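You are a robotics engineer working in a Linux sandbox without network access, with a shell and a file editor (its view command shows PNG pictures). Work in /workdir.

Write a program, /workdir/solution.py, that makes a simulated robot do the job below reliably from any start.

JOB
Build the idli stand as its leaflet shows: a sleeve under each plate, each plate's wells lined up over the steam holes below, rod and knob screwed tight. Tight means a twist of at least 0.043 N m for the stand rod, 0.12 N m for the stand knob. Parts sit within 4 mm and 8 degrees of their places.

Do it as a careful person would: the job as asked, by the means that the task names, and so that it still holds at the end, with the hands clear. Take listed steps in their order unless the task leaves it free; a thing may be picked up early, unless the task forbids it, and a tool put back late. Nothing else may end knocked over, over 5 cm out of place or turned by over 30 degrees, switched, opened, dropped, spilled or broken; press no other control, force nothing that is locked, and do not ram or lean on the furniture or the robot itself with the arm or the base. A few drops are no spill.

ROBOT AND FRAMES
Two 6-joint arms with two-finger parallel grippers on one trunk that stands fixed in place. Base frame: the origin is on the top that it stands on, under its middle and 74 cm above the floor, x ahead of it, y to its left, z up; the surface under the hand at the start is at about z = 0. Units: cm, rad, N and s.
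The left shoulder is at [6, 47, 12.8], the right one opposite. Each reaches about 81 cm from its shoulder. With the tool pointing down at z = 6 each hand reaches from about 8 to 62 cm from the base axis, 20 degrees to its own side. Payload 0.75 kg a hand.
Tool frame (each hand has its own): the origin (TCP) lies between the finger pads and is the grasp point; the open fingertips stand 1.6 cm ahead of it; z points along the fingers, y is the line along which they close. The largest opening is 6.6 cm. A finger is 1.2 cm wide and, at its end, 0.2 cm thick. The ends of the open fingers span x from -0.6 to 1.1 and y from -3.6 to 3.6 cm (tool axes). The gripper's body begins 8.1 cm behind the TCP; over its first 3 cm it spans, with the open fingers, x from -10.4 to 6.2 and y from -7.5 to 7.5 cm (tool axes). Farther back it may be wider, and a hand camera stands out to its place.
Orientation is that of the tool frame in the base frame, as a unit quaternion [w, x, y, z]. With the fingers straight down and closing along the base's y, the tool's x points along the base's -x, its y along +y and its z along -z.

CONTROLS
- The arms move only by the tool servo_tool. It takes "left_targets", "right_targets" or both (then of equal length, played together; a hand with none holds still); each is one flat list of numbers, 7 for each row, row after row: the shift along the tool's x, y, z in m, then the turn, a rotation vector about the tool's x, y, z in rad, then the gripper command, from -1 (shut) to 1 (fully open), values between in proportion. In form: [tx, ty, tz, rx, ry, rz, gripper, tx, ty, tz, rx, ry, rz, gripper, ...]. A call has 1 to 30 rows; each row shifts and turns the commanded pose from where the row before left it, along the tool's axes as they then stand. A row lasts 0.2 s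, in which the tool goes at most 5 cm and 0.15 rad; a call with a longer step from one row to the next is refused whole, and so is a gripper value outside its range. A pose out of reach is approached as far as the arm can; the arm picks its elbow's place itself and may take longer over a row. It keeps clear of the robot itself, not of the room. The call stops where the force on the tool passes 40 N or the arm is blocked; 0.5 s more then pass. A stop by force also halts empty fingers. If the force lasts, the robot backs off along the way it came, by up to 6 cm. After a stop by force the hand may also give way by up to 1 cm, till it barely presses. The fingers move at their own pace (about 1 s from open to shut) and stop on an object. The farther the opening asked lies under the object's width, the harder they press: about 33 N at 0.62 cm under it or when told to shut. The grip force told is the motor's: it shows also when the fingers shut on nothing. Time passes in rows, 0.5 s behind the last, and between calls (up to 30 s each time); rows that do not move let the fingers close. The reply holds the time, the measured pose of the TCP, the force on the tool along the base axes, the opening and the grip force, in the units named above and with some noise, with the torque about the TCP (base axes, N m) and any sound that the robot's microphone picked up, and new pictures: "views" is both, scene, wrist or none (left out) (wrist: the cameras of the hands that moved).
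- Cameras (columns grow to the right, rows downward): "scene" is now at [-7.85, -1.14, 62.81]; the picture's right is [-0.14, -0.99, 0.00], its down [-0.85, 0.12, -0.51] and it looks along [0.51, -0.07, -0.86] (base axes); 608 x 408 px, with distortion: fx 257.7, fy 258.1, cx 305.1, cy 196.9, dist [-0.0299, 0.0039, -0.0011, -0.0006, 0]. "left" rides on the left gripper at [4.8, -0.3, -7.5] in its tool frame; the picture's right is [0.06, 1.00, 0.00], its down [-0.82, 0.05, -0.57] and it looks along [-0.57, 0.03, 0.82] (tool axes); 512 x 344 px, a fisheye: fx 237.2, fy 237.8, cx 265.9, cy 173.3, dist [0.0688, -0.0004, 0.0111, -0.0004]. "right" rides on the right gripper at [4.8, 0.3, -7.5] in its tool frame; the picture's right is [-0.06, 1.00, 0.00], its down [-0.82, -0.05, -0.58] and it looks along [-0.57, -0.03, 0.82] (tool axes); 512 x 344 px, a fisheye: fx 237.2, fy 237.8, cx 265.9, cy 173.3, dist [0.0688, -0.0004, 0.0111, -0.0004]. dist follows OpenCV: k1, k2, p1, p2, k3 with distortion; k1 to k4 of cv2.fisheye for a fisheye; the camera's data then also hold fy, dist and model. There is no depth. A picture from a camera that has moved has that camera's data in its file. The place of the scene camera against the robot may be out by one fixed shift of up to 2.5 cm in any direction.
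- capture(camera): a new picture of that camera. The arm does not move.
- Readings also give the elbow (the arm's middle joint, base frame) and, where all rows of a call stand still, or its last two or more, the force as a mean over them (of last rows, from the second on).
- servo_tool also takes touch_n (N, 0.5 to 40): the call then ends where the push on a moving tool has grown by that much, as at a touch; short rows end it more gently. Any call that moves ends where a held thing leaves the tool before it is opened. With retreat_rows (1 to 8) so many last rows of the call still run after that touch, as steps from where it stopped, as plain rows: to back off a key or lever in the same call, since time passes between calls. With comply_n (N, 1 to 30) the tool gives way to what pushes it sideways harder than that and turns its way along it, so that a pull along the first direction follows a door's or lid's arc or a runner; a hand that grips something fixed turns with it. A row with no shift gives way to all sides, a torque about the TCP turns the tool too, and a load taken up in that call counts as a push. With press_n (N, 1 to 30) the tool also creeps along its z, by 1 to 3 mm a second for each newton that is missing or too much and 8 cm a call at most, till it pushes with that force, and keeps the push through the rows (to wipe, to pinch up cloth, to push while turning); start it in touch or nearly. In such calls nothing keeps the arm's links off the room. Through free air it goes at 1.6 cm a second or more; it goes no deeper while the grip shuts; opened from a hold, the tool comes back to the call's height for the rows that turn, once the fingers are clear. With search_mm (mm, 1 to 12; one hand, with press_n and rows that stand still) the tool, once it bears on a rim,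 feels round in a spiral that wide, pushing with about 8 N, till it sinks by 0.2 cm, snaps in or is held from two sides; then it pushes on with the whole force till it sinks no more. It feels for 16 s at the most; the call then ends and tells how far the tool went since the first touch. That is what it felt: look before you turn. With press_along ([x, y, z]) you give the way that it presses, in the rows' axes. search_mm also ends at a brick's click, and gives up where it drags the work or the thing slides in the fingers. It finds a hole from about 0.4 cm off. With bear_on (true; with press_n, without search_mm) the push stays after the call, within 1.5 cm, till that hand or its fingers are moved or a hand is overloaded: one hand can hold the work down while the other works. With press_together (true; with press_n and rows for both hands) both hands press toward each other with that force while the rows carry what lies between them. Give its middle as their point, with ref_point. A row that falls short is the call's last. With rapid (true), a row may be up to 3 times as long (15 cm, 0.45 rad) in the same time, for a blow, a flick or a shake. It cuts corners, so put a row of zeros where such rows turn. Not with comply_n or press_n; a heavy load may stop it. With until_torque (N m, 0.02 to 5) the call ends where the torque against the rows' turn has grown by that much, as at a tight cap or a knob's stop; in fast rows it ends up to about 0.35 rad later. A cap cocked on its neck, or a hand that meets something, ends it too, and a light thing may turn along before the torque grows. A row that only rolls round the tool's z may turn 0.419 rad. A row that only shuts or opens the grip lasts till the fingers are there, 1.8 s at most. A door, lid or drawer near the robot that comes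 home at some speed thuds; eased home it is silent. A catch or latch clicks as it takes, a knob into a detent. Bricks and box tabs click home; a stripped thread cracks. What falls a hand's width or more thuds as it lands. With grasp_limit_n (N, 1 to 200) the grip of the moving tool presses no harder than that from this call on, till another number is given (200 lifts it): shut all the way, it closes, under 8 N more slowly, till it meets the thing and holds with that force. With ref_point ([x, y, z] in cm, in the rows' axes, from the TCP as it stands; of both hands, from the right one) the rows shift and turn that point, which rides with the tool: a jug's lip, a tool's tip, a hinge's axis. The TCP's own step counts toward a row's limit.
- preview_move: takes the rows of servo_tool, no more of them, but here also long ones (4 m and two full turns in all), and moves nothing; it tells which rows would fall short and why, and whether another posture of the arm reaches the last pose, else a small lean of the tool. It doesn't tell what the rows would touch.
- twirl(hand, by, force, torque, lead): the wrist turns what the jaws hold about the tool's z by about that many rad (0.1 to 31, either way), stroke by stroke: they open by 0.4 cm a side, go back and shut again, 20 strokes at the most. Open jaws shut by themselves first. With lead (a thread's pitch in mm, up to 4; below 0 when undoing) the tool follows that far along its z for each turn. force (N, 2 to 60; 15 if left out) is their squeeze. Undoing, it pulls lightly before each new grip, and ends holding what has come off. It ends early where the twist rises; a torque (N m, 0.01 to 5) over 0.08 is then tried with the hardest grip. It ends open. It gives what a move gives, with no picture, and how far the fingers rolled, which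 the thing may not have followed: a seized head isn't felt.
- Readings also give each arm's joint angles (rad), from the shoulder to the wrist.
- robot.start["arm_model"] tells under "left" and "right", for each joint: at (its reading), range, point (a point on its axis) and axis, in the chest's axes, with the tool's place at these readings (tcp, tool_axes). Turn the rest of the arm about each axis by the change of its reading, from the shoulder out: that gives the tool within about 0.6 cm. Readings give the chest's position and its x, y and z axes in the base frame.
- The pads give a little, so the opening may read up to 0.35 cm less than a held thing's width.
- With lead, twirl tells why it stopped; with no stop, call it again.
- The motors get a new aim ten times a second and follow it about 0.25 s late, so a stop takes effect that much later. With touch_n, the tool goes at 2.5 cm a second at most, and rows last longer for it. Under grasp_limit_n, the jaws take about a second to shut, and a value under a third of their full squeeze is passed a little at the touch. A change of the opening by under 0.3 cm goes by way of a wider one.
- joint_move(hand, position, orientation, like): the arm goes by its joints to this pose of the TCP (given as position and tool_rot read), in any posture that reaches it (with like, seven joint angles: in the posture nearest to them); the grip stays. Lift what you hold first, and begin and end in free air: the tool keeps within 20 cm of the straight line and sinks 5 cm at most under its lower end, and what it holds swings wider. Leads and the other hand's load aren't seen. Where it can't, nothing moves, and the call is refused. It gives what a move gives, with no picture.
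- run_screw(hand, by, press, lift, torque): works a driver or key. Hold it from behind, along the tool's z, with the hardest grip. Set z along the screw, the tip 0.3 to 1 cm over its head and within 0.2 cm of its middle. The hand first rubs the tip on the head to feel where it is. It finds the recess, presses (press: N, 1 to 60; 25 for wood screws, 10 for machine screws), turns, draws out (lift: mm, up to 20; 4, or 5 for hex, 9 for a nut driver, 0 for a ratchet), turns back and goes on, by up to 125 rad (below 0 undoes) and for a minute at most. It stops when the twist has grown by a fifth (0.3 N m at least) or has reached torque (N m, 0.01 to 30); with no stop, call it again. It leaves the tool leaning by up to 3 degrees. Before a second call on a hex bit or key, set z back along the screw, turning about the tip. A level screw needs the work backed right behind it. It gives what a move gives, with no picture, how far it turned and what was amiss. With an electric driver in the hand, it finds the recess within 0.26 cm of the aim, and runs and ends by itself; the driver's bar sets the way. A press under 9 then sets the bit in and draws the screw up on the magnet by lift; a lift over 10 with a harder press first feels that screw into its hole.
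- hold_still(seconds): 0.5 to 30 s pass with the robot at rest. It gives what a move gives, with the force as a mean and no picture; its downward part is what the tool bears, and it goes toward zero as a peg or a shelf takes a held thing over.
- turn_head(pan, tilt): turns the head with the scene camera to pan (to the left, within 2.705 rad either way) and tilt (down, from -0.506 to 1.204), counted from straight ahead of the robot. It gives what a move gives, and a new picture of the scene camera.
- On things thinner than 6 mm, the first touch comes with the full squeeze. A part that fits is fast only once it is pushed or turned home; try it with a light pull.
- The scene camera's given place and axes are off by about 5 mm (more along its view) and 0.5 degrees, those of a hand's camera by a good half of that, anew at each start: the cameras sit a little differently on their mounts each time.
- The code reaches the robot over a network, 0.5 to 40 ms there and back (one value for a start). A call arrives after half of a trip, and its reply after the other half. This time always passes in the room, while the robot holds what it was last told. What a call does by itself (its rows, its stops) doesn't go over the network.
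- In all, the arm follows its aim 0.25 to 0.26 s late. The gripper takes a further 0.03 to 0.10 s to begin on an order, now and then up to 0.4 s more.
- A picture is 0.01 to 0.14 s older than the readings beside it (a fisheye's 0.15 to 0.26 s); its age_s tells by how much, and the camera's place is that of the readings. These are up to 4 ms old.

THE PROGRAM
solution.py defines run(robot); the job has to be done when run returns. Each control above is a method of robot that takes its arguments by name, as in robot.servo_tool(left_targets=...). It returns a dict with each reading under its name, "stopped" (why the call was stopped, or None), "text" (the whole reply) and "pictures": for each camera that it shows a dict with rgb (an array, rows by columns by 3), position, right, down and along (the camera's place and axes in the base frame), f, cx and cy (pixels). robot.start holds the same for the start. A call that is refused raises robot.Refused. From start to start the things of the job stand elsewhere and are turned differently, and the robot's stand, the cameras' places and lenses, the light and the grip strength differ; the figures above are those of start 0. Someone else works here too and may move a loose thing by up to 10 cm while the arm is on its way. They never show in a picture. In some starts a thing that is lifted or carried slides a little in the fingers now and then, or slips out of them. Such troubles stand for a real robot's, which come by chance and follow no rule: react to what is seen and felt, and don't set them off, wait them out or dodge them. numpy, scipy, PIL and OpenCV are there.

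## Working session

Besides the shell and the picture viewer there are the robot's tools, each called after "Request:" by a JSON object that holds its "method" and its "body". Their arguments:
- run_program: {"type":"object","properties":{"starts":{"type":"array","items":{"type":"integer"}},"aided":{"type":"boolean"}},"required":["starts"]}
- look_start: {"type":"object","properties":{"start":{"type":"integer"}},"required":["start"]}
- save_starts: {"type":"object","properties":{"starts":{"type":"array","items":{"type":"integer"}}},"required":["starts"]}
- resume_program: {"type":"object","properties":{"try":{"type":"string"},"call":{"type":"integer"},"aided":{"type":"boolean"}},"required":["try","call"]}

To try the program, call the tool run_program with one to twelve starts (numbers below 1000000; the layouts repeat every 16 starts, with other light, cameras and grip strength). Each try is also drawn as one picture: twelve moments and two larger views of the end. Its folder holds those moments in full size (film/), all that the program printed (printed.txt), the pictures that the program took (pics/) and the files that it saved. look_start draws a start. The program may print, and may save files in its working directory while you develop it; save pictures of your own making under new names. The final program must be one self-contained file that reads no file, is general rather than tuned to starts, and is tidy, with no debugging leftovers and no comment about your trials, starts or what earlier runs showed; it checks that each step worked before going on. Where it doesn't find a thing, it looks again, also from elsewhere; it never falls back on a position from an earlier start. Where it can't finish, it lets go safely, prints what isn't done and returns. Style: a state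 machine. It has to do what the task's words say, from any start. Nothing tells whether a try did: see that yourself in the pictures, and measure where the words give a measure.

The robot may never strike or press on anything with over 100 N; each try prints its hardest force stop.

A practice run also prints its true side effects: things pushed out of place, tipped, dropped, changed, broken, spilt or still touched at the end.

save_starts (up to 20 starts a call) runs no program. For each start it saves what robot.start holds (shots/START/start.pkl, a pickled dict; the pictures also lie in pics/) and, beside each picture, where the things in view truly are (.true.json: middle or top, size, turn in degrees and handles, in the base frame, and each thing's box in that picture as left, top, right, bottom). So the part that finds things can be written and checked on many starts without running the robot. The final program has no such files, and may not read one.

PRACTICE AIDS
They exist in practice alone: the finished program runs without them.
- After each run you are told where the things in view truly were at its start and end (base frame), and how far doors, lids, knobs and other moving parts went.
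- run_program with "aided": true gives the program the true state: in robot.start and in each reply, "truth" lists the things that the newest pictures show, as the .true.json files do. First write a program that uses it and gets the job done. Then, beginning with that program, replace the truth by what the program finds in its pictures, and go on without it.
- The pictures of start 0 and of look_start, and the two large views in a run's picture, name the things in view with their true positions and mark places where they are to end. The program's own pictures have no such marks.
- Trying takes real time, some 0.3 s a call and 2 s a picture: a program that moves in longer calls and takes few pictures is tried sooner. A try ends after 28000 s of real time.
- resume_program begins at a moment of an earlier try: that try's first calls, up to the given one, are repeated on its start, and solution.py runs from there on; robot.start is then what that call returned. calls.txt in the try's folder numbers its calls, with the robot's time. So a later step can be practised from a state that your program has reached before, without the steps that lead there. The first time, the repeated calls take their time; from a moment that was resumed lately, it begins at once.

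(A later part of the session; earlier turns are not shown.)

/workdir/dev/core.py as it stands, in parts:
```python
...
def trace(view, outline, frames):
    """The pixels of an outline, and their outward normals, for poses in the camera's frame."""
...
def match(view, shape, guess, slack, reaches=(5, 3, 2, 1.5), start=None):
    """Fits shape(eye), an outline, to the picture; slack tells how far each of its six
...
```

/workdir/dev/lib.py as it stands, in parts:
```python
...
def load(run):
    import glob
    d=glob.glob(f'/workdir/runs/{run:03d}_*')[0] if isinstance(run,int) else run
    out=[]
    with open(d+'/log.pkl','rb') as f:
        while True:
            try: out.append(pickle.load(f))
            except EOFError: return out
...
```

```bash
cd /workdir; cat dev/har.py; cat dev/go.sh; cat dev/prof.py; grep -n "TROUBLE\|CRASH\|SOUND\|left the" runs/032_start14/trace.txt | cut -c1-250; cat runs/032_start14/printed.txt | tail -20
```

```text
"""dev harness: runs core.Job with logging (trace.txt, log.pkl, job_<call>.pkl)"""
import sys,os,time,pickle,functools,glob,traceback; sys.path.insert(0,'/workdir/dev')
from lib import Rec,load
import core
from core import *
np.set_printoptions(precision=2,suppress=True,linewidth=200)
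S=type('S',(),{})(); S.G=np.eye(4); S.f=None; S.job=None; S.stop=None; S.quiet=0; S.dump=True; S.fits=[]; S.peek=True
NAMES={'plate':'idli plate','sleeve':'spacer sleeve','foot':'idli stand foot','rod':'stand rod','knob':'stand knob'}
def log(*a):
    if S.f: print(f'{S.rob.n:4d}',*a,file=S.f,flush=True)
def tru(kind,near):
    T=[t for t in getattr(S.rob,'lastt',None) or [] if t['name']==NAMES[kind]] if 'lastt' in S.rob.__dict__ else []
    if not T: return None
    t=dict(min(T,key=lambda t:norm(carry(S.G,t['centre'])-near))); t['c']=carry(S.G,t['centre']); return t
def vs(kind,mid):
    t=tru(kind,mid)
    return '' if t is None else f"| true {t['centre']} err {mid-t['c']} yaw {t['yaw']} tilt {t.get('tilt')}"
def gauge_from(T):
    pl=[np.array(t['centre'][:2]) for t in T if t['name']=='idli plate']; M=np.array(S.job.rig.calibration.marks)[:,:2]
    A=np.array([min(pl,key=lambda p:apart(p,m)) for m in M])
    x=least_squares(lambda x:(A@about(2,x[2])[:2,:2].T+x[:2]-M).ravel(),np.zeros(3),loss='soft_l1',f_scale=.1).x
    S.G=standing(x[0],x[1],0,x[2]); log('gauge',x)
class Stop(BaseException): pass
def patch(owner,name,after):
    f=getattr(owner,name)
    @functools.wraps(f)
    def g(*a,**k):
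        r=f(*a,**k)
        try: after(r,*a,**k)
        except Exception: log('LOGERR',traceback.format_exc()[-300:])
        return r
    setattr(owner,name,g)
def state(name):
    f=getattr(Job,name)
    @functools.wraps(f)
    def g(job):
        if S.dump:
            rb,rd=job.rig.robot,job.rig.reading; job.rig.robot=job.rig.reading=None
            pickle.dump((job,name,S.G),open(f'job_{S.rob.n:04d}_{name}.pkl','wb')); job.rig.robot,job.rig.reading=rb,rd
        log(f'== {name} n={len(job.bench.stack)} {job.hand.arm.side} t={job.rig.reading["time_s"]:.0f} real={time.time()-S.t0:.0f}')
        if S.stop and S.stop(job,name): raise Stop
        try: r=f(job)
        except Trouble as e: log('TROUBLE',e); raise
        except Exception as e:
            if not S.dump: raise
            log('CRASH',traceback.format_exc()); raise Trouble('CRASH '+repr(e))
        if name=='calibrate' and S.rob.__dict__.get('lastt'): gauge_from(S.T0)
        if name=='map_table': S.T0=S.rob.__dict__.get('lastt')
        if name=='survey':
            b=job.bench; log('  loose',''.join(p.kind[0] if p.upright else p.kind[0].upper() for p in b.loose),'foot',b.foot and b.foot.place[:2],vs('foot',b.foot.middle+.33*Z) if b.foot else '')
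        if name=='plan': log('  ',job.hand.arm.side,job.part.kind,job.part.middle,desc(job.grip))
        return r
    setattr(Job,name,g)
def desc(T): return f'az{heading(np.cross(T[:3,1],Z))/DEG:.0f} t{np.arccos(np.clip(-T[2,2],-1,1))/DEG:.0f}'
def on_plates(r,view,area,**k):
    if k.get('height') and sys._getframe(2).f_code.co_name=='find_seated': log('    plates',[(f.pose[:3,3].round(2).tolist(),'yaw %.1f q%.2f'%(heading(f.pose[:,0])/DEG+30,f.quality),vs('plate',f.pose[:3,3]+1.2*Z)) for f in r])
def on_seek(r,view,shape,guess,slack,enough=0,up=2):
    who=sys._getframe(up).f_code.co_name
    if who in('rate','find_foot') or sys._getframe(up+1).f_code.co_name=='find_foot': return
    d=nudge_of(inverse(guess)@r.pose); log(f'    seek {who} q{r.quality:.2f} s{r.shown:.2f} d{d[3:]} r{(d[:3]/DEG).round(1)}'); S.fits.append((S.rob.n,who,r,shape))
def on_look(r,h):
    if h.arm.load: p=h.held; m=p.middle; log('    held',p.kind,m,'tilt %.1f yaw %.1f w %.2f'%(np.arccos(min(p.pose[2,2],1))/DEG,heading(p.pose[:,0])/DEG+30,h.arm.opening),vs(p.kind,m))
def on_slide(r,a,goal,*x,**k):
    t=a.tool; log('    slide',a.side[0],'z %.1f miss'%goal[2,3],t[:3,3]-goal[:3,3],(turn_of(t[:3,:3]@goal[:3,:3].T)/DEG).round(1),'F',a.read('contact_force'))
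def on_rows(r,a,steps,**k):
    if steps[:,2].sum()>.5 and abs(steps[:,:2]).max()==0: log('    roll %.1f'%steps[:,2].sum(),k,str(a.rig.reading['stopped'])[:20],'q6 %.2f'%a.joints[5],'M',a.read('moment'),'F',a.read('contact_force'),a.tool[:3,3],a.opening)
    tx=a.rig.reading['text']
    for l in tx.split('\n'):
        if 'sound' in l or 'heard' in l: log('    SOUND',l[:150])
def peek(h,tag):
    h.arm.run_rows(np.zeros((4,6))); M=h.arm.read('moment'); h.arm.view(); T=S.rob.lastt
    log('    TRUE',tag,'M',M,'q6 %.3f'%h.arm.joints[5],[(t['name'][-4:],t['centre'][2],t['yaw']) for t in T if apart(carry(S.G,t['centre']),h.bench.foot.place)<2 and t['centre'][2]>14],[t['centre'] for t in T if t['name']=='stand knob'])
def knob_trials():
    wb,ls=Hand.wind_back,Hand.leave_screw
    def wind_back(h,kind,place):
        if kind=='knob': peek(h,'before wind back'); S.place=place
        wb(h,kind,place)
    def tighten(h,kind,place,torque,rate,old=Hand.tighten):
        if kind=='rod': return old(h,kind,place,torque,rate)
        for torque,opt in [(.16,{}),(.16,{}),(.16,{'press_n':10}),(.25,{}),(.25,{'press_n':15}),(.35,{'press_n':15}),(.5,{'press_n':20})]:
            try:
                h.wind_back(kind,place); h.shut_on(kind); peek(h,'shut')
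                r=h.arm.run_rows(rolling(2.3,rate=.08),until_torque=torque,**opt); peek(h,f'{torque} {opt} {r}')
                if opt: h.arm.aim=h.arm.told
            except Trouble as e: log('TROUBLE',e)
    Hand.wind_back,Hand.tighten=wind_back,tighten
def install():
    for n,f in list(vars(Job).items()):
        if n in STATES: state(n)
    patch(core,'seek_thin',lambda r,v,s,g,*a,**k:on_seek(r,v,s,g,0,0,3)); patch(core,'find_plates',on_plates); patch(core,'pinpoint',lambda r,g,f,w:log('    pinpoint',w,r,vs('knob',r+1.6*Z) if 'knob' in w else ''))
    patch(core,'seek',on_seek); patch(Hand,'look',on_look); patch(Arm,'slide',on_slide); patch(Arm,'run_rows',on_rows)
    patch(core,'intersect',lambda r,g,*a:log('    intersect',r[0],'miss %.2f'%r[1],'moved',r[0]-g,vs('rod',r[0]+(ROD_LENGTH/2*Z if r[0][2]<8 else -ROD_LENGTH/2*Z))))
    patch(Hand,'inspect',lambda r,h,p,near:log('    inspect',p.kind,p.middle,vs(p.kind,p.middle)))
    patch(Calibration,'solve',lambda r,c:log('    solve',len(r),'med %.1f max %.1f'%(np.median(r),r.max())))
    patch(Job,'choose_seat',lambda r,j:log('    seat',desc(r),'fall',j.fall))
    patch(Hand,'let_go',lambda r,h,k:log('    let go'))
import re
STATES=set(re.findall(r'self\.(\w+)',' '.join(l for l in open('/workdir/dev/core.py').read().split('class Job')[1].split('\n') if 'return' in l or 'state =' in l)))|{'clear_view'}
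STATES={n for n in STATES if callable(vars(Job).get(n)) and vars(Job)[n].__code__.co_argcount==1}-{'seats','choose_seat','missing','entry'}
def rundir(run): return glob.glob(f'/workdir/runs/{run:03d}_*')[0] if isinstance(run,int) else '/workdir/runs/'+run
def loadjob(run,call,name='*'):
    return pickle.load(open(sorted(glob.glob(f'{rundir(run)}/job_{call:04d}_{name}.pkl'),key=os.path.getmtime)[0],'rb'))
def begin(robot,resume=None,stop=None):
    install(); S.rob=Rec(robot); S.f=open('trace.txt','w'); S.t0=time.time(); S.stop=stop
    if resume:
        job,name,S.G=loadjob(*resume); job.rig.robot=S.rob; job.rig.reading=robot.start; S.rob.n=resume[1]; open('offset','w').write(str(resume[1]))
        fresh=Job(S.rob)
        for k,v in vars(fresh).items(): vars(job).setdefault(k,v)
        for k,v in vars(fresh.bench).items(): vars(job.bench).setdefault(k,v)
    else: job,name=Job(S.rob),'clear_view'
    S.job=job; return job,name
def main(robot,resume=None,stop=None,pre=None):
    if pre: pre()
    job,name=begin(robot,resume,stop)
    log('real start',time.time())
    try: job.run(getattr(job,name))
    except Stop: print('stopped')
    except Exception: print(traceback.format_exc()[-600:])
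    print('calls',S.rob.n,'real %.0f'%(time.time()-S.t0),'stack',len(job.bench.stack),'troubles',job.troubles)
class Replay:
    Refused=RuntimeError
    def __init__(s,run,call):
        d=rundir(run); s.L=load(d); s.off=int(open(d+'/offset').read()) if os.path.exists(d+'/offset') else 0; s.n=call
        s.start=[e[2] for e in s.L[:call-s.off+1] if 'left_position' in e[2]][-1]
    def __getattr__(s,name):
        if name.startswith('_') or name=='lastt': raise AttributeError(name)
        def call(**k):
            s.n+=1
            if s.n-s.off>=len(s.L): raise Stop
            e=s.L[s.n-s.off]; assert e[0]==name,(s.n,e[0],name)
            if e[2].get('truth'): s.lastt=e[2]['truth']
            return e[2]
        return call
def replay(run,call,name='*'):
    "job at that call, fed with the logged replies"
    job,name,S.G=loadjob(run,call,name); S.rob=job.rig.robot=Replay(run,call); job.rig.reading=S.rob.start; S.job=job; S.dump=False; S.f=sys.stdout; S.t0=time.time(); return job,name
#!/bin/bash
# go.sh "args for har.main"  -> writes the dev solution.py
cd /workdir; python3 dev/build.py
cat > solution.py <<F
import os; os.environ['OMP_NUM_THREADS']='1'
import sys; sys.path.insert(0,'/workdir/dev')
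import har
def run(robot): har.main(robot,$1)
F
import sys,re,collections,glob
for run in sys.argv[1:]:
  for d in sorted(glob.glob(f'/workdir/runs/{run}*')):
    L=[(m[2],int(m[1]),float(m[3]),float(m[4])) for m in (re.match(r'\s*(\d+) == (\w+) .* t=(\d+) real=(\d+)',l) for l in open(d+'/trace.txt')) if m]
    A=collections.defaultdict(lambda:[0,0,0,0])
    for a,b in zip(L,L[1:]):
        x=A[a[0]]; x[0]+=1; x[1]+=b[1]-a[1]; x[2]+=b[2]-a[2]; x[3]+=b[3]-a[3]
    print(d[-12:],' '.join(f'{k}:{v[0]}x {v[1]}c {v[2]:.0f}/{v[3]:.0f}s;' for k,v in A.items() if v[3]>3))
79:  91 TROUBLE the top of the rod is not where it was
479: 398 TROUBLE the sleeve is not where it was
627: 507 TROUBLE the right arm stopped: stopped in row 14 (right hand): the held thing left the tool; the commanded pose is now the measured one
screw_rod: the top of the rod is not where it was
pick: the sleeve is not where it was
aim: the right arm stopped: stopped in row 14 (right hand): the held thing left the tool; the commanded pose is now the measured one
The idli stand is built.
calls 686 real 3147 stack 14 troubles 0
```

```bash
cd /workdir; cat > /tmp/a.py <<'E'
import sys,collections,glob; sys.path.insert(0,'/workdir/dev')
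from lib import load
L=load('/workdir/runs/032_start14')
K=collections.Counter(k for e in L for k in e[2])
print(K)
for n in (507,619,646,673): print(n,L[n][2]['text'][:700],'\n')
import json
for t in L[683][2].get('truth',[]):
    if 'knob' in t['name'] or 'rod' in t['name']: print(t)
E
OMP_NUM_THREADS=1 python3 /tmp/a.py; sed -n '60,100p;470,482p;605,660p' runs/032_start14/trace.txt | cut -c1-200
```

```text
Counter({'stopped': 687, 'text': 687, 'truth': 687, 'pictures': 687, 'time_s': 666, 'left_position': 666, 'left_tool_rot': 666, 'left_contact_force': 666, 'left_moment': 666, 'left_grip_width': 666, 'left_grip_force': 666, 'left_joint angles': 666, 'left_elbow': 666, 'right_position': 666, 'right_tool_rot': 666, 'right_contact_force': 666, 'right_moment': 666, 'right_grip_width': 666, 'right_grip_force': 666, 'right_joint angles': 666, 'right_elbow': 666, 'chest position': 666, 'chest axes': 666, 'head pan, tilt': 666, "right joints allow a turn about the tool's z of": 489, 'left_mean force': 243, 'right_mean force': 243, "left joints allow a turn about the tool's z of": 175, 'taken': 21, 'stopped in row 3 (right hand)': 5, 'stopped in row 4 (right hand)': 2, 'arm_model': 1, 'heard': 1, 'stopped in row 14 (right hand)': 1, 'stopped in row 5 (right hand)': 1})
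507 time_s: 782.7
left_position: [31.18, 43.86, 29.43]
left_tool_rot: [0.023, -0.024, 0.999, -0.012]
left_contact_force: [0.1, 0.1, 0.4]
left_moment: [-0.02, 0.03, 0.01]
left_grip_width: 6.57
left_grip_force: 0.1
left_joint angles: [0.11, -0.356, 0.0, 1.714, 0.017, 1.737, 0.161]
left_elbow: [1.11, 47.49, 43.0]
right_position: [39.01, -37.87, 16.47]
right_tool_rot: [0.169, 0.274, 0.945, -0.051]
right_contact_force: [1.2, 0.4, -0.1]
right_moment: [0.12, -0.06, 0.02]
right_grip_width: 0.0
right_grip_force: 24.5
right_joint angles: [0.443, -0.155, 0.0, 2.002, -0.333, 1.127, 1.126]
right_elbow: [7.1, -46.49, 43.38]
right joints allow a turn about the tool's z of: [1.92, -4.189]
chest position: [-0.0, 

619 time_s: 967.4
left_position: [31.17, 43.86, 29.48]
left_tool_rot: [0.024, -0.024, 0.999, -0.012]
left_contact_force: [-0.1, 0.0, 0.4]
left_moment: [-0.01, 0.02, 0.0]
left_grip_width: 6.57
left_grip_force: 0.0
left_joint angles: [0.11, -0.358, 0.0, 1.714, 0.017, 1.737, 0.162]
left_elbow: [1.11, 47.49, 43.0]
right_position: [19.67, -11.29, 23.63]
right_tool_rot: [0.036, 0.939, 0.341, 0.003]
right_contact_force: [0.5, 0.1, 2.2]
right_moment: [-0.04, 0.09, -0.09]
right_grip_width: 2.79
right_grip_force: 32.3
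right_joint angles: [1.232, 0.113, 0.0, 1.405, -0.051, 1.676, -2.611]
right_elbow: [9.1, -38.18, 41.92]
right joints allow a turn about the tool's z of: [5.585, -0.349]
chest position: [-0.0 

646 time_s: 995.7
left_position: [31.17, 43.86, 29.48]
left_tool_rot: [0.024, -0.024, 0.999, -0.012]
left_contact_force: [1.0, -0.4, 0.3]
left_moment: [0.02, 0.0, -0.02]
left_grip_width: 6.57
left_grip_force: 0.0
left_joint angles: [0.11, -0.358, 0.0, 1.714, 0.017, 1.737, 0.162]
left_elbow: [1.11, 47.49, 43.0]
right_position: [19.71, -11.45, 23.63]
right_tool_rot: [0.035, 0.96, 0.279, 0.007]
right_contact_force: [0.2, 1.1, 2.2]
right_moment: [-0.12, 0.07, -0.08]
right_grip_width: 2.82
right_grip_force: 32.4
right_joint angles: [1.23, 0.106, 0.0, 1.414, -0.054, 1.67, -2.482]
right_elbow: [9.01, -38.4, 42.01]
right joints allow a turn about the tool's z of: [5.411, -0.524]
chest position: [-0.0, - 

673 time_s: 1024.1
left_position: [31.17, 43.86, 29.48]
left_tool_rot: [0.024, -0.024, 0.999, -0.012]
left_contact_force: [-0.4, 1.0, -0.2]
left_moment: [0.02, 0.01, 0.01]
left_grip_width: 6.57
left_grip_force: 0.0
left_joint angles: [0.11, -0.358, 0.0, 1.714, 0.017, 1.737, 0.162]
left_elbow: [1.11, 47.49, 43.0]
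right_position: [19.55, -11.19, 23.36]
right_tool_rot: [0.003, 0.959, 0.28, 0.029]
right_contact_force: [0.3, 0.6, 2.6]
right_moment: [0.06, 0.05, -0.1]
right_grip_width: 2.79
right_grip_force: 32.4
right_joint angles: [1.236, 0.058, 0.0, 1.482, -0.051, 1.571, -2.475]
right_elbow: [8.5, -39.69, 42.42]
right joints allow a turn about the tool's z of: [5.411, -0.524]
chest position: [-0.0, 

{'name': 'stand rod', 'centre': [18.9, -10.1, 11.2], 'size': [0.8, 0.8, 21.1], 'yaw': -72.0, 'tilt': 0, 'foot_top_z': [0.6, 21.7]}
{'name': 'stand knob', 'centre': [18.9, -10.1, 22.2], 'size': [3.0, 3.0, 3.2], 'yaw': 80.0, 'tilt': 0, 'foot_top_z': [20.6, 23.8]}
  72     slide r z 16.4 miss [-0.09  0.05  0.16] [ 0.2 -0.   0.2] F [0.1, 0.8, 2.2]
  73     slide r z 16.6 miss [-0.08  0.05 -0.05] [-0.2  0.2  0.3] F [-1.0, -2.4, -3.1]
  75     slide r z 25.3 miss [-0.25 -0.05  0.33] [ 0.4 -0.   0.4] F [0.1, -0.8, -1.6]
  75     let go
  75 == survey n=1 right t=134 real=237
  78   loose ppppppkssssss foot [ 18.89 -12.49] | true [18.5, -12.7, 0.9] err [ 0.07 -0.04 -0.01] yaw 60.0 tilt 0
  78 == choose n=1 right t=141 real=251
  78 == hold_foot n=1 right t=141 real=251
  80     seek inspect q0.59 s0.81 d[-0.1  -0.08  0.11] r[-0.1  0.   0. ]
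  80     inspect foot [ 18.79 -12.57   0.67] | true [18.5, -12.7, 0.9] err [-0.03 -0.12 -0.23] yaw 60.0 tilt 0
  81     slide l z 5.4 miss [-0.09 -0.13 -0.03] [-0.1 -0.2 -0.3] F [-1.4, 4.1, 0.4]
  82     seek inspect q0.65 s0.70 d[-0.01  0.    0.06] r[-0.1  0.1 -0. ]
  82     inspect foot [ 18.78 -12.57   0.73] | true [18.5, -12.7, 0.9] err [-0.05 -0.12 -0.17] yaw 60.0 tilt 0
  83     slide l z 3.6 miss [-0.03 -0.03 -0.2 ] [-0.  -0.1 -0.2] F [-0.2, -1.1, 1.6]
  84     slide l z 2.5 miss [-0.   -0.02  0.02] [-0.1  0.   0.2] F [-1.3, 0.7, 2.3]
  86     slide l z 2.5 miss [ 0.06 -0.01 -0.01] [ 0.1 -0.1 -0.3] F [1.6, -5.5, -3.2]
  86 == screw_rod n=1 right t=155 real=274
  88     seek <genexpr> q0.24 s1.00 d[ 0.39  0.61 -0.22] r[ 0. -0.  0.]
  91     seek <genexpr> q0.45 s1.00 d[-0.1  0.1  0.1] r[-0. -0.  0.]
  91 TROUBLE the top of the rod is not where it was
  91 == recover n=1 right t=163 real=292
  94     slide l z 7.5 miss [ 0.03 -0.05  0.24] [-0.3 -0.1 -0.2] F [1.7, -4.8, -0.6]
  94 == survey n=1 right t=166 real=298
  97   loose ppppppsksssss foot [19.15 -9.85] | true [18.7, -10.1, 0.9] err [ 0.14  0.   -0.01] yaw 74.0 tilt 0
  97 == choose n=1 right t=173 real=312
  97 == hold_foot n=1 right t=173 real=312
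  99     seek inspect q0.60 s0.82 d[-0.12 -0.06  0.08] r[-0.1  0.1  0. ]
  99     inspect foot [19.02 -9.91  0.65] | true [18.7, -10.1, 0.9] err [ 0.02 -0.06 -0.25] yaw 74.0 tilt 0
 100     slide l z 5.4 miss [-0.14 -0.06 -0.08] [ 0.1 -0.3 -0.3] F [-0.9, 3.3, 0.6]
 101     seek inspect q0.69 s0.72 d[ 0.03 -0.01  0.04] r[-0.1 -0.   0. ]
 101     inspect foot [19.05 -9.92  0.69] | true [18.7, -10.1, 0.9] err [ 0.05 -0.07 -0.21] yaw 74.0 tilt 0
 102     slide l z 3.6 miss [-0.18 -0.04 -0.02] [ 0.1 -0.3 -0.1] F [-0.4, -0.4, 1.5]
 103     slide l z 2.5 miss [-0.06 -0.02  0.03] [ 0.2 -0.1 -0.1] F [-0.8, 1.8, 2.7]
 104 == screw_rod n=1 right t=186 real=332
 106     seek <genexpr> q0.69 s1.00 d[-0.04 -0.08  0.32] r[-0.  0. -0.]
 109     seek <genexpr> q0.63 s1.00 d[-0.04  0.02  0.06] r[-0. -0. -0.]
 109     intersect [18.95 -9.97 22.48] miss 0.04 moved [-0.1  -0.05  0.18] | true [18.8, -10.1, 11.8] err [-0.15 -0.12  0.13] yaw -44.0 tilt 0
 109     pinpoint the top of the rod [18.95 -9.97 22.48] 
 111     slide r z 22.8 miss [-0.01 -0.02  0.02] [-0.1  0.3  0.3] F [1.4, 4.0, 1.5]
 112     slide r z 21.5 miss [-0.01 -0.08  0.08] [-0.2 -0.2  0.2] F [1.7, 4.4, 2.0]
 113     slide r z 20.5 miss [-0.01  0.03 -0.1 ] [-0.1 -0.  -0.1] F [1.5, 0.5, 2.0]
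 392     let go
 392 == check n=9 left t=622 real=1432
 394     plates [([19.11, -10.12, 12.73], 'yaw 30.7 q0.96', '| true [18.8, -10.3, 13.9] err [ 0.01 -0.07  0.03] yaw 30.0 tilt 0')]
 394 == survey n=9 left t=625 real=1439
 396   loose ppkss foot [ 19.   -10.13] | true [18.7, -10.4, 0.9] err [-0.    0.02 -0.01] yaw 75.0 tilt 0
 396 == choose n=9 left t=628 real=1449
 396 == plan n=9 left t=628 real=1449
 396    right sleeve [ 44.37 -25.86   1.42] az-30 t35
 396 == pick n=9 right t=628 real=1450
 398 TROUBLE the sleeve is not where it was
 398 == recover n=9 right t=634 real=1462
 399 == survey n=9 right t=635 real=1465
 402   loose ppsks foot [ 19.   -10.13] | true [18.7, -10.4, 0.9] err [-0.    0.02 -0.01] yaw 75.0 tilt 0
 493     let go
 493 == check n=12 right t=760 real=1863
 495     seek find_seated q0.52 s1.00 d[ 0.12 -0.08  0.1 ] r[-0.  0. -0.]
 495 == survey n=12 right t=762 real=1869
 497   loose pk foot [ 18.86 -10.1 ] | true [18.7, -10.4, 0.9] err [-0.14  0.05 -0.01] yaw 75.0 tilt 0
 497 == choose n=12 right t=765 real=1879
 497 == plan n=12 right t=765 real=1879
 497    right plate [ 22.72 -59.52   1.21] az-117 t30
 497 == pick n=12 right t=765 real=1879
 499     seek inspect q0.95 s0.84 d[ 0.06 -0.05 -0.08] r[ 0.   0.2 -0.2]
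 499     inspect plate [ 22.79 -59.54   1.13] | true [22.1, -59.9, 1.2] err [ 0.01  0.08 -0.07] yaw -72.0 tilt 0
 500     slide r z 6.4 miss [ 0.25  0.24 -0.14] [0.2 0.2 0.3] F [1.2, 0.3, 1.4]
 501     seek inspect q0.91 s0.77 d[-0.01 -0.06 -0.03] r[0.  0.2 0. ]
 501     inspect plate [ 22.81 -59.6    1.1 ] | true [22.1, -59.9, 1.2] err [ 0.02  0.02 -0.1 ] yaw -72.0 tilt 0
 502     slide r z 4.4 miss [ 0.12  0.2  -0.09] [0.1 0.3 0.2] F [0.7, -0.2, 1.5]
 503     slide r z 3.3 miss [0.   0.09 0.01] [ 0.3 -0.   0.2] F [0.2, 0.8, 4.1]
 505     slide r z 10.3 miss [-0.1   0.   -0.11] [ 0.  -0.3 -0.3] F [0.5, 0.4, -3.3]
 506     seek measure_plate q0.83 s0.67 d[0.01 0.13 0.03] r[2.1 0.4 0.4]
 506     held plate [ 22.79 -59.71   7.69] tilt 2.1 yaw 47.8 w 0.00 | true [22.1, -60.0, 7.8] err [ 0.    0.01 -0.11] yaw -73.0 tilt 2
 506 == choose n=12 right t=779 real=1914
 506 == aim n=12 right t=779 real=1914
 506     seat az105 t30 fall 0.0
 507 TROUBLE the right arm stopped: stopped in row 14 (right hand): the held thing left the tool; the commanded pose is now the measured one
 507 == recover n=12 right t=783 real=1924
 508     seek measure_plate q0.05 s0.62 d[-0.04 -0.04 -0.1 ] r[ 0.6  0.2 -0.4]
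 508 == survey n=12 right t=783 real=1927
 510   loose pk foot [ 18.86 -10.1 ] | true [18.7, -10.4, 0.9] err [-0.14  0.05 -0.01] yaw 75.0 tilt 0
 510 == choose n=12 right t=786 real=1934
 510 == plan n=12 right t=786 real=1934
 510    right plate [ 32.47 -50.01   1.24] az-65 t30
 510 == pick n=12 right t=786 real=1934
 512     seek inspect q0.94 s0.87 d[-0.02 -0.11 -0.1 ] r[-0.1  0.1 -0.2]
 512     inspect plate [ 32.57 -50.06   1.14] | true [31.9, -50.5, 1.2] err [ 0.05  0.09 -0.06] yaw -21.0 tilt 0
 513     slide r z 6.4 miss [-0.1  -0.08 -0.08] [-0.3  0.1 -0.1] F [0.8, -0.1, 1.4]
 514     seek inspect q0.96 s0.76 d[ 0.01 -0.07  0.  ] r[-0.1  0.   0.2]
 514     inspect plate [ 32.64 -50.07   1.14] | true [31.9, -50.5, 1.2] err [ 0.12  0.08 -0.06] yaw -21.0 tilt 0
 515     slide r z 4.5 miss [-0.02  0.02 -0.06] [ 0.3 -0.  -0. ] F [1.6, 1.0, 0.9]
 516     slide r z 3.4 miss [-0.05  0.06  0.03] [0.1 0.4 0.1] F [-1.0, 0.4, 3.0]
 518     slide r z 10.4 miss [-0.09  0.06 -0.04] [ 0.2 -0.3 -0.1] F [-0.4, -0.8, -3.8]
 519     seek measure_plate q0.83 s0.67 d[-0.    0.14  0.01] r[2.3 0.1 0.4]
 519     held plate [ 32.7  -49.92   7.84] tilt 1.8 yaw 99.8 w 0.03 | true [32.0, -50.3, 7.9] err [ 0.08  0.03 -0.06] yaw -21.0 tilt 2
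 519 == choose n=12 right t=798 real=1969
 519 == aim n=12 right t=798 real=1969
 519     seat az105 t30 fall 0.0
 522     seek measure_plate q0.77 s0.67 d[0.01 0.01 0.01] r[ 0.1  0.1 -0. ]
 522     held plate [ 27.06 -16.99  22.94] tilt 0.3 yaw -129.9 w 0.03 | true [26.8, -17.3, 22.9] err [-0.1  -0.    0.04] yaw 110.0 tilt 1
 522     seek <genexpr> q0.69 s1.00 d[0.02 0.01 0.08] r[ 0. -0. -0.]
 524     seek measure_plate q0.83 s0.67 d[-0.01 -0.01 -0.  ] r[-0.1  0.1  0. ]
 524     held plate [33.15 -4.22 22.84] tilt 0.7 yaw -89.7 w 0.03 | true [33.1, -4.7, 22.7] err [-0.21  0.12  0.14] yaw 150.0 tilt 1
 524     seek <genexpr> q0.69 s1.00 d[-0.03 -0.07  0.15] r[0. 0. 0.]
 524     intersect [ 18.86 -10.19  21.85] miss 0.02 moved [ 0.   -0.09  0.15] | true [18.7, -10.4, 11.2] err [-0.14 -0.04  0.1 ] yaw -46.0 tilt 0
 524     pinpoint the top of the rod [ 18.86 -10.19  21.85] 
 524 == thread n=12 right t=807 real=1997
 527     slide r z 25.7 miss [ 0.06  0.01 -0.04] [ 0.3 -0.3 -0.1] F [0.2, 0.1, -0.8]
 528     slide r z 24.6 miss [ 0.01 -0.05  0.05] [-0.1 -0.1  0.1] F [0.0, 0.5, 0.1]
 529     seek measure_plate q0.83 s0.67 d[ 0.    0.   -0.01] r[-0. -0. -0.]
```

```bash
cd /workdir; sed -n '1,6p;505,510p' runs/032_start14/calls.txt | cut -c1-250; cat dev/lib.py | head -40; cat > /tmp/a.py <<'E'
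import sys,collections,glob,re; sys.path.insert(0,'/workdir/dev')
from lib import load
L=load('/workdir/runs/032_start14')
st=[(int(m[1]),m[2]) for m in (re.match(r'\s*(\d+) == (\w+)',l) for l in open('/workdir/runs/032_start14/trace.txt')) if m]
A=collections.defaultdict(lambda:[0,0,0,0,0])
t=0
for n,e in enumerate(L):
    if n==0: continue
    s=[x for k,x in st if k<n][-1]
    r=e[2]
    if 'heard' in r: print(n,r['heard'])
    a=A[s]; a[0]+=1; a[4]+=len(r['pictures'] or {})
    rows=len(e[1].get('left_targets') or e[1].get('right_targets') or [])//7
    if 'time_s' in r:
        dt=r['time_s']-t; t=r['time_s']; a[1]+=rows*.2; a[2]+=.5; a[3]+=dt-rows*.2-.5
for k,v in A.items(): print(k,'calls %d rows %.0f tail %.0f other %.0f pics %d'%tuple(v))
print([round(sum(v[i] for v in A.values())) for i in range(5)])
E
OMP_NUM_THREADS=1 python3 /tmp/a.py
```

```text
1 3.4 s servo_tool
2 4.8 s servo_tool
3 6.0 s turn_head
4 6.0 s capture
5 14.6 s servo_tool
6 15.3 s servo_tool
505 778.5 s servo_tool
506 779.2 s servo_tool
507 782.7 s servo_tool
508 783.4 s servo_tool
509 785.5 s servo_tool
510 785.5 s capture
import numpy as np, pickle, cv2
from scipy.spatial.transform import Rotation as Rot
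np.set_printoptions(precision=3,suppress=True,linewidth=170)
def qR(q): return Rot.from_quat([q[1],q[2],q[3],q[0]]).as_matrix()
def Rq(R):
    q=Rot.from_matrix(R).as_quat(); return [float(v) for v in (q[3],q[0],q[1],q[2])]
DOWN=np.diag([-1.,1,-1])
def Rv(v): return Rot.from_rotvec(np.asarray(v,float)).as_matrix()
def Lg(R): return Rot.from_matrix(R).as_rotvec()
def Rz(a): return Rv([0,0,a])
def Ry(a): return Rv([0,a,0])
def Rx(a): return Rv([a,0,0])
def rows(p0,R0,p1,R1,g,v=4.,w=0.14):
    rv=Lg(R0.T@R1)
    n=int(max(1,np.ceil(np.linalg.norm(p1-p0)/v),np.ceil(np.linalg.norm(rv)/w)))
    out=[];R=R0
    for i in range(n):
        out.append([float(x) for x in list(R.T@(p1-p0)/n/100)+list(rv/n)+[g]])
        R=R@Rv(rv/n)
    return out
class Rec:
    def __init__(s,robot):
        s.robot=robot; s.start=robot.start; s.Refused=robot.Refused; s.f=open('log.pkl','wb'); s.n=0
        pickle.dump(('start',{},robot.start,None),s.f); s.note=None; s.last=robot.start
    def __getattr__(s,name):
        fn=getattr(s.robot,name)
        def call(**kw):
            r=fn(**kw); s.n+=1
            pickle.dump((name,kw,r,s.note),s.f); s.f.flush()
            if 'left_position' in r: s.last=r
            if r.get('truth'): s.lastt=r['truth']
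            return r
        return call
def load(run):
    import glob
    d=glob.glob(f'/workdir/runs/{run:03d}_*')[0] if isinstance(run,int) else run
    out=[]
    with open(d+'/log.pkl','rb') as f:
        while True:
            try: out.append(pickle.load(f))
507 thud
clear_view calls 2 rows 4 tail 1 other 0 pics 0
map_table calls 2 rows 0 tail 0 other 1 pics 2
calibrate calls 31 rows 47 tail 16 other 9 pics 12
survey calls 51 rows 65 tail 16 other 2 pics 20
pick calls 144 rows 112 tail 72 other 50 pics 46
bring_rod calls 9 rows 12 tail 4 other 1 pics 3
insert_rod calls 16 rows 9 tail 8 other 1 pics 0
hold_foot calls 15 rows 13 tail 8 other 6 pics 4
screw_rod calls 37 rows 67 tail 18 other 3 pics 4
recover calls 5 rows 2 tail 2 other 0 pics 3
check_rod calls 5 rows 2 tail 2 other 0 pics 2
aim calls 78 rows 69 tail 39 other 5 pics 28
thread calls 92 rows 51 tail 46 other 4 pics 27
lower calls 34 rows 29 tail 17 other 1 pics 0
release calls 26 rows 16 tail 13 other 3 pics 0
check calls 26 rows 13 tail 13 other 1 pics 13
screw_knob calls 113 rows 134 tail 56 other -22 pics 32
[686, 645, 332, 65, 196]
```

```bash
cd /workdir; cat src/20_camera.py
```

```text
# ---------------------------------------------------------------------------------- pictures

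class View:
    """A picture with its lens and the pose of its camera.  Its layers blue, wood and grey tell
    how much each pixel looks like the table, like the holder and like metal, plastic or paper."""

    def __init__(self, picture):
        self.rgb = np.asarray(picture["rgb"], np.float32)
        self.smooth = cv2.GaussianBlur(self.rgb, (0, 0), 0.7)
        tint = np.log((self.smooth[..., 2] + 12) / (self.smooth[..., 0] + 12))
        tint -= np.median(np.r_[tint[tint > 0.22], np.full(3000, 0.45)])
        self.blue, self.wood = np.interp(tint, [-0.36, -0.1], [0, 1]), np.interp(tint, [-1.0, -0.68], [1, 0])
        seam = np.minimum(*[cv2.dilate(layer, np.ones((5, 5))) for layer in (self.blue, self.wood)])
        self.grey = (1 - self.blue - self.wood) * (1 - seam)
        self.focal = np.array([picture["f"], picture.get("fy", picture["f"])])
        self.middle = np.array([picture["cx"], picture["cy"]])
        self.lens = np.array(picture.get("dist", np.zeros(5)), float)
        self.fisheye = picture.get("model") == "fisheye"
        axes = np.array([picture["right"], picture["down"], picture["along"]], float).T
        self.told = self.pose = pose(picture["position"], turn(turn_of(axes)))
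        self.free = np.zeros(self.rgb.shape[:2], np.uint8)
        self.free[2:-2, 2:-2] = 1
        self.arm = self.joints = None

    @property
    def eye(self):
        return self.pose[:3, 3]

    def pixels(self, points):
        """Where points given in the camera's frame show."""
        k = self.lens
        if self.fisheye:
            off = np.hypot(points[..., 0], points[..., 1]) + 1e-9
            angle = np.minimum(np.arctan2(off, points[..., 2]), 1.7)
            bent = angle * np.polyval([k[3], k[2], k[1], k[0], 1], angle * angle)
            return points[..., :2] * (bent / off)[..., None] * self.focal + self.middle
        x, y = (np.clip(points[..., i] / np.maximum(points[..., 2], 1e-3), -3, 3) for i in (0, 1))
        r2 = x * x + y * y
        radial = np.polyval([k[4], k[1], k[0], 1], r2)
        flat = np.stack([x * radial + 2 * k[2] * x * y + k[3] * (r2 + 2 * x * x),
                         y * radial + 2 * k[3] * x * y + k[2] * (r2 + 2 * y * y)], -1)
        return flat * self.focal + self.middle

    def project(self, points):
        return self.pixels(carry(inverse(self.pose), points))

    def shows(self, pixels):
        """Which pixels lie in the picture and are not covered."""
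        height, width = self.free.shape
        column = np.clip(np.rint(pixels[..., 0]), 0, width - 1).astype(int)
        row = np.clip(np.rint(pixels[..., 1]), 0, height - 1).astype(int)
        return self.free[row, column] > 0

    def cover(self, points, margin=3):
        """Marks what lies behind a convex body, given by points in the camera's frame."""
        hull = cv2.convexHull(np.rint(self.pixels(points)).astype(np.int32))
        cv2.fillConvexPoly(self.free, hull, 0)
        cv2.polylines(self.free, [hull], True, 0, 2 * margin)

    def without(self, things):
        """The same view with what these things take up left out."""
        view = copy.copy(self)
        view.free = self.free.copy()
        for thing in things:
            for solid in thing.body:
                points = carry(inverse(self.pose) @ thing.pose, surface(solid))
                points = points[points[:, 2] > 0.25 * norm(points, axis=1)]
                if len(points):
                    view.cover(points, 1)
        return view

    def greyed(self):
        """The same view with its grey layer for a picture."""
        view = copy.copy(self)
        view.smooth = np.dstack([100 + 100 * self.grey] * 3)
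        return view

    def colours(self, pixels):
        return np.stack([sample(self.smooth[..., c], pixels) for c in range(3)], -1)

    def plan(self, layer, xs, ys, height):
        """A layer of the picture as seen from above a level plane, and which of its points show."""
        pixels = self.project(np.stack(np.broadcast_arrays(xs[:, None], ys[None, :], height), -1))
        return sample(layer, pixels), self.shows(pixels)


def sample(layer, pixels):
    return map_coordinates(layer, [pixels[..., 1], pixels[..., 0]], order=1, mode="nearest")


# An outline is an array with a row for each point of an edge: its place (3), the way along the
# edge (3), the way out of the shape (3), and whether the inside is brighter, darker or either.
BRIGHT, DARK, EITHER = 1, -1, 0


def edge(points, along, outward, shade):
    points = np.asarray(points, float)
    return np.hstack([points, np.broadcast_to(along, points.shape),
                      np.broadcast_to(outward, points.shape), np.full((len(points), 1), shade)])


def circle(middle, radius, count, shade, start=0.0, span=2 * np.pi):
    angle = start + (np.arange(count) + 0.5) * span / count
    outward = np.stack([np.cos(angle), np.sin(angle), 0 * angle], 1)
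    return edge(np.asarray(middle) + radius * outward, np.cross(Z, outward), outward, shade)


def line(start, end, outward, count, shade):
    return edge(np.linspace(start, end, count), unit(np.subtract(end, start)), outward, shade)


def limbs(eye, radius, low, high, count, shade):
    """The two sides of a cylinder about z, as seen from the eye."""
    spread = np.arccos(min(radius / max(np.hypot(eye[0], eye[1]), 1e-6), 0.9))
    sides = [level(heading(eye) + sign * spread) for sign in (-1, 1)]
    return np.vstack([line(radius * s + low * Z, radius * s + high * Z, s, count, shade)
                      for s in sides])


def near_arc(eye, height, radius, count, shade, span=2.4):
    return circle(height * Z, radius, count, shade, heading(eye) - span / 2, span)


def far_arc(eye, height, radius, count, shade, span=2.4):
    return near_arc(-eye, height, radius, count, shade, span)


def barrel(eye, radius, low, high, count, shade):
    """The silhouette of a cylinder about z."""
    top = (far_arc if eye[2] > high else near_arc)(eye, high, radius, count, shade)
    bottom = (far_arc if eye[2] < low else near_arc)(eye, low, radius, count, shade)
    top[:, 8], bottom[:, 8] = 1, -1
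    return np.vstack([limbs(eye, radius, low + 0.1, high - 0.1, count, shade), top, bottom])


def behind(eye, outline, height, radius):
    """Which points of an outline are seen through a level disc about z."""
    points = outline[:, :3]
    share = (height - points[:, 2:]) / (eye[2] - points[:, 2:] + 1e-9)
    return (norm((points + share * (eye - points))[:, :2], axis=1) < radius) & (abs(share[:, 0] - 0.5) < 0.5)


def mounted(shape, frame):
    """The same shape, given in a frame in which its own has this pose."""
    def outline(eye):
        own = shape(carry(inverse(frame), eye))
        return np.hstack([carry(frame, own[:, :3]), own[:, 3:9] @ np.kron(np.eye(2), frame[:3, :3].T), own[:, 9:]])
    return outline


def trace(view, outline, frames):
    """The pixels of an outline, and their outward normals, for poses in the camera's frame."""
    axes = np.swapaxes(frames[..., :3, :3], -1, -2)
    points = outline[:, :3] @ axes + frames[..., None, :3, 3]
    pixels = view.pixels(points)
    along = view.pixels(points + 0.01 * outline[:, 3:6] @ axes) - pixels
    outward = view.pixels(points + 0.01 * outline[:, 6:9] @ axes) - pixels
    normals = unit(np.stack([along[..., 1], -along[..., 0]], -1))
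    return pixels, normals * np.sign((normals * outward).sum(-1, keepdims=True))


def contrast(inside, outside, shade):
    """How strong an edge of the expected kind lies between two colours."""
    step = (inside - outside) / (0.5 * (inside + outside).mean(-1, keepdims=True) + 40)
    return np.where(shade == EITHER, norm(step, axis=-1) / np.sqrt(3),
                    shade * (step @ [0.5, 0.4, 0.1]))


def scores(view, outline, frames, width=1.2, full=0.2):
    """For each of many poses in the base frame, how well the outline lies on edges (0 to 1)."""
    pixels, normals = trace(view, outline, inverse(view.pose) @ frames)
    strength = contrast(view.colours(pixels - width * normals),
                        view.colours(pixels + width * normals), outline[:, 9])
    shown = view.shows(pixels)
    total = (np.tanh(strength / full) * shown).sum(-1)
    return total / np.maximum(shown.sum(-1), 0.6 * len(outline))


def find_edges(view, outline, frame, reach):
    """Looks across each point of the outline for the edge, up to so many pixels away."""
    pixels, normals = trace(view, outline, frame)
    steps = np.arange(-reach - 1.25, reach + 1.26, 0.25)
    colours = view.colours(pixels[:, None] + steps[:, None] * normals[:, None])
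    strength = contrast(colours[:, :-6], colours[:, 6:], outline[:, 9:])
    steps, rows = steps[3:-3], np.arange(len(outline))
    peak = (strength[:, 1:-1] > strength[:, :-2]) & (strength[:, 1:-1] >= strength[:, 2:])
    liking = np.sqrt(np.maximum(strength[:, 1:-1], 0)) * np.exp(-0.5 * (steps[1:-1] / reach) ** 2)
    best = (liking * peak).argmax(1) + 1
    before, top, after = (strength[rows, best + i] for i in (-1, 0, 1))
    offset = steps[best] + 0.125 * np.clip((before - after) / (before - 2 * top + after - 1e-9), -1, 1)
    found = pixels + offset[:, None] * normals
    weight = np.clip((top - 0.025) / 0.08, 0, 1) * peak[rows, best - 1] * view.shows(found)
    return found, normals, weight, view.shows(pixels)


@dataclass
class Match:
    """A shape fitted to a picture."""
    view: View
    local: np.ndarray        # its pose in the camera's frame
    weight: np.ndarray       # information on a nudge of that pose
    shown: float             # share of the outline that is in sight
    quality: float           # share of that which lies on an edge

    @property
    def pose(self):
        return self.view.pose @ self.local


def match(view, shape, guess, slack, reaches=(5, 3, 2, 1.5), start=None):
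    """Fits shape(eye), an outline, to the picture; slack tells how far each of its six
    coordinates may be from the guess."""
    first, frame = inverse(view.pose) @ np.array([guess, guess if start is None else start])
    prior = np.diag(np.r_[np.asarray(slack, float), 0.2] ** -2.0)
    swell = 0.0
    for reach in reaches:
        outline = shape(inverse(frame)[:3, 3])
        found, normals, strength, shown = find_edges(view, outline, frame, reach)
        for scale in (max(reach / 2, 0.6), max(reach / 3, 0.5), max(reach / 4, 0.4)):
            points = carry(frame, outline[:, :3])
            pixels = view.pixels(points)
            miss = ((pixels - found) * normals).sum(1) + swell
            slope = np.stack([((view.pixels(points + 1e-4 * axis) - pixels) * normals).sum(1) / 1e-4
                              for axis in frame[:3, :3].T], 1)
            slope = np.hstack([np.cross(outline[:, :3], slope), slope, np.ones((len(miss), 1))])
            weight = strength / (1 + (miss / scale) ** 2) ** 2 / (2 * scale) ** 2
            information = slope.T @ (slope * weight[:, None])
            drift = np.r_[nudge_of(inverse(first) @ frame), swell]
            step = -np.linalg.solve(information + prior, slope.T @ (weight * miss) + prior @ drift)
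            frame, swell = frame @ nudge(step), swell + step[6]
    tied = information[:6, 6]
    information = information[:6, :6] - np.outer(tied, tied) / (information[6, 6] + prior[6, 6])
    quality = float((strength * (abs(miss) < 0.8)).sum() / max(shown.sum(), 1))
    return Match(view, frame, information, float(shown.mean()), quality)


SCATTER = np.vstack([np.zeros(6), 2 * qmc.Halton(6, scramble=False).random(160)[1:] - 1])


def seek(view, shape, guess, slack, enough=0.7):
    """Matches a shape from the best of many poses up to twice the slack away from the guess,
    and from near the guess as well if the quality of that is not enough."""
    eye = carry(inverse(guess), view.eye)
    outline, slack, fits = shape(eye), np.asarray(slack, float), []
    blur = max(slack[3:].max(), slack[:2].max() * norm(outline[:, :3], axis=1).mean()) * view.focal[0] / norm(eye)
    for scales in ((2, 0.7), (0.9, 0.3)):
        best = guess
        for scale in scales:
            frames = best @ nudge(scale * slack * SCATTER)
            width = np.clip(0.15 * scale * blur, 1, 5)
            best = frames[scores(view, outline, frames, width).argmax()]
        fits.append(match(view, shape, guess, slack, (2.5 * width, width + 1, 1.5, 1.5), best))
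        if fits[0].quality >= enough:
            break
    return max(fits, key=lambda fit: fit.quality)


def seek_thin(view, shape, guess, aside=1.1, rise=0.5):
    """Matches an end of the rod.  Its highlights look like edges, so the search goes in fine
    steps and asks for calm just outside the outline."""
    eye = carry(inverse(guess), view.eye)
    outline, pixel = shape(eye), norm(eye) / view.focal[0]
    wider = outline.copy()
    wider[:, :3] += 3 * pixel * outline[:, 6:9]
    u, w = np.meshgrid(np.arange(-aside, aside, 0.5 * pixel), np.arange(-rise, rise, pixel))
    frames = guess @ pose(u.reshape(-1, 1) * level(heading(eye) + np.pi / 2) + w.reshape(-1, 1) * Z)
    marks = scores(view, outline, frames, 0.8, 0.1) - 0.6 * scores(view, wider, frames, 0.8, 0.1)
    best = frames[np.argmax(marks - 0.04 * ((u / aside) ** 2 + (w / rise) ** 2).ravel())]
    return match(view, shape, best, upright_within(0.15, 0.15), (1.3, 1.3))


def upright_within(shift, rise, yaw=0.3 * DEG):
    return [0.3 * DEG, 0.3 * DEG, yaw, shift, shift, rise]
```

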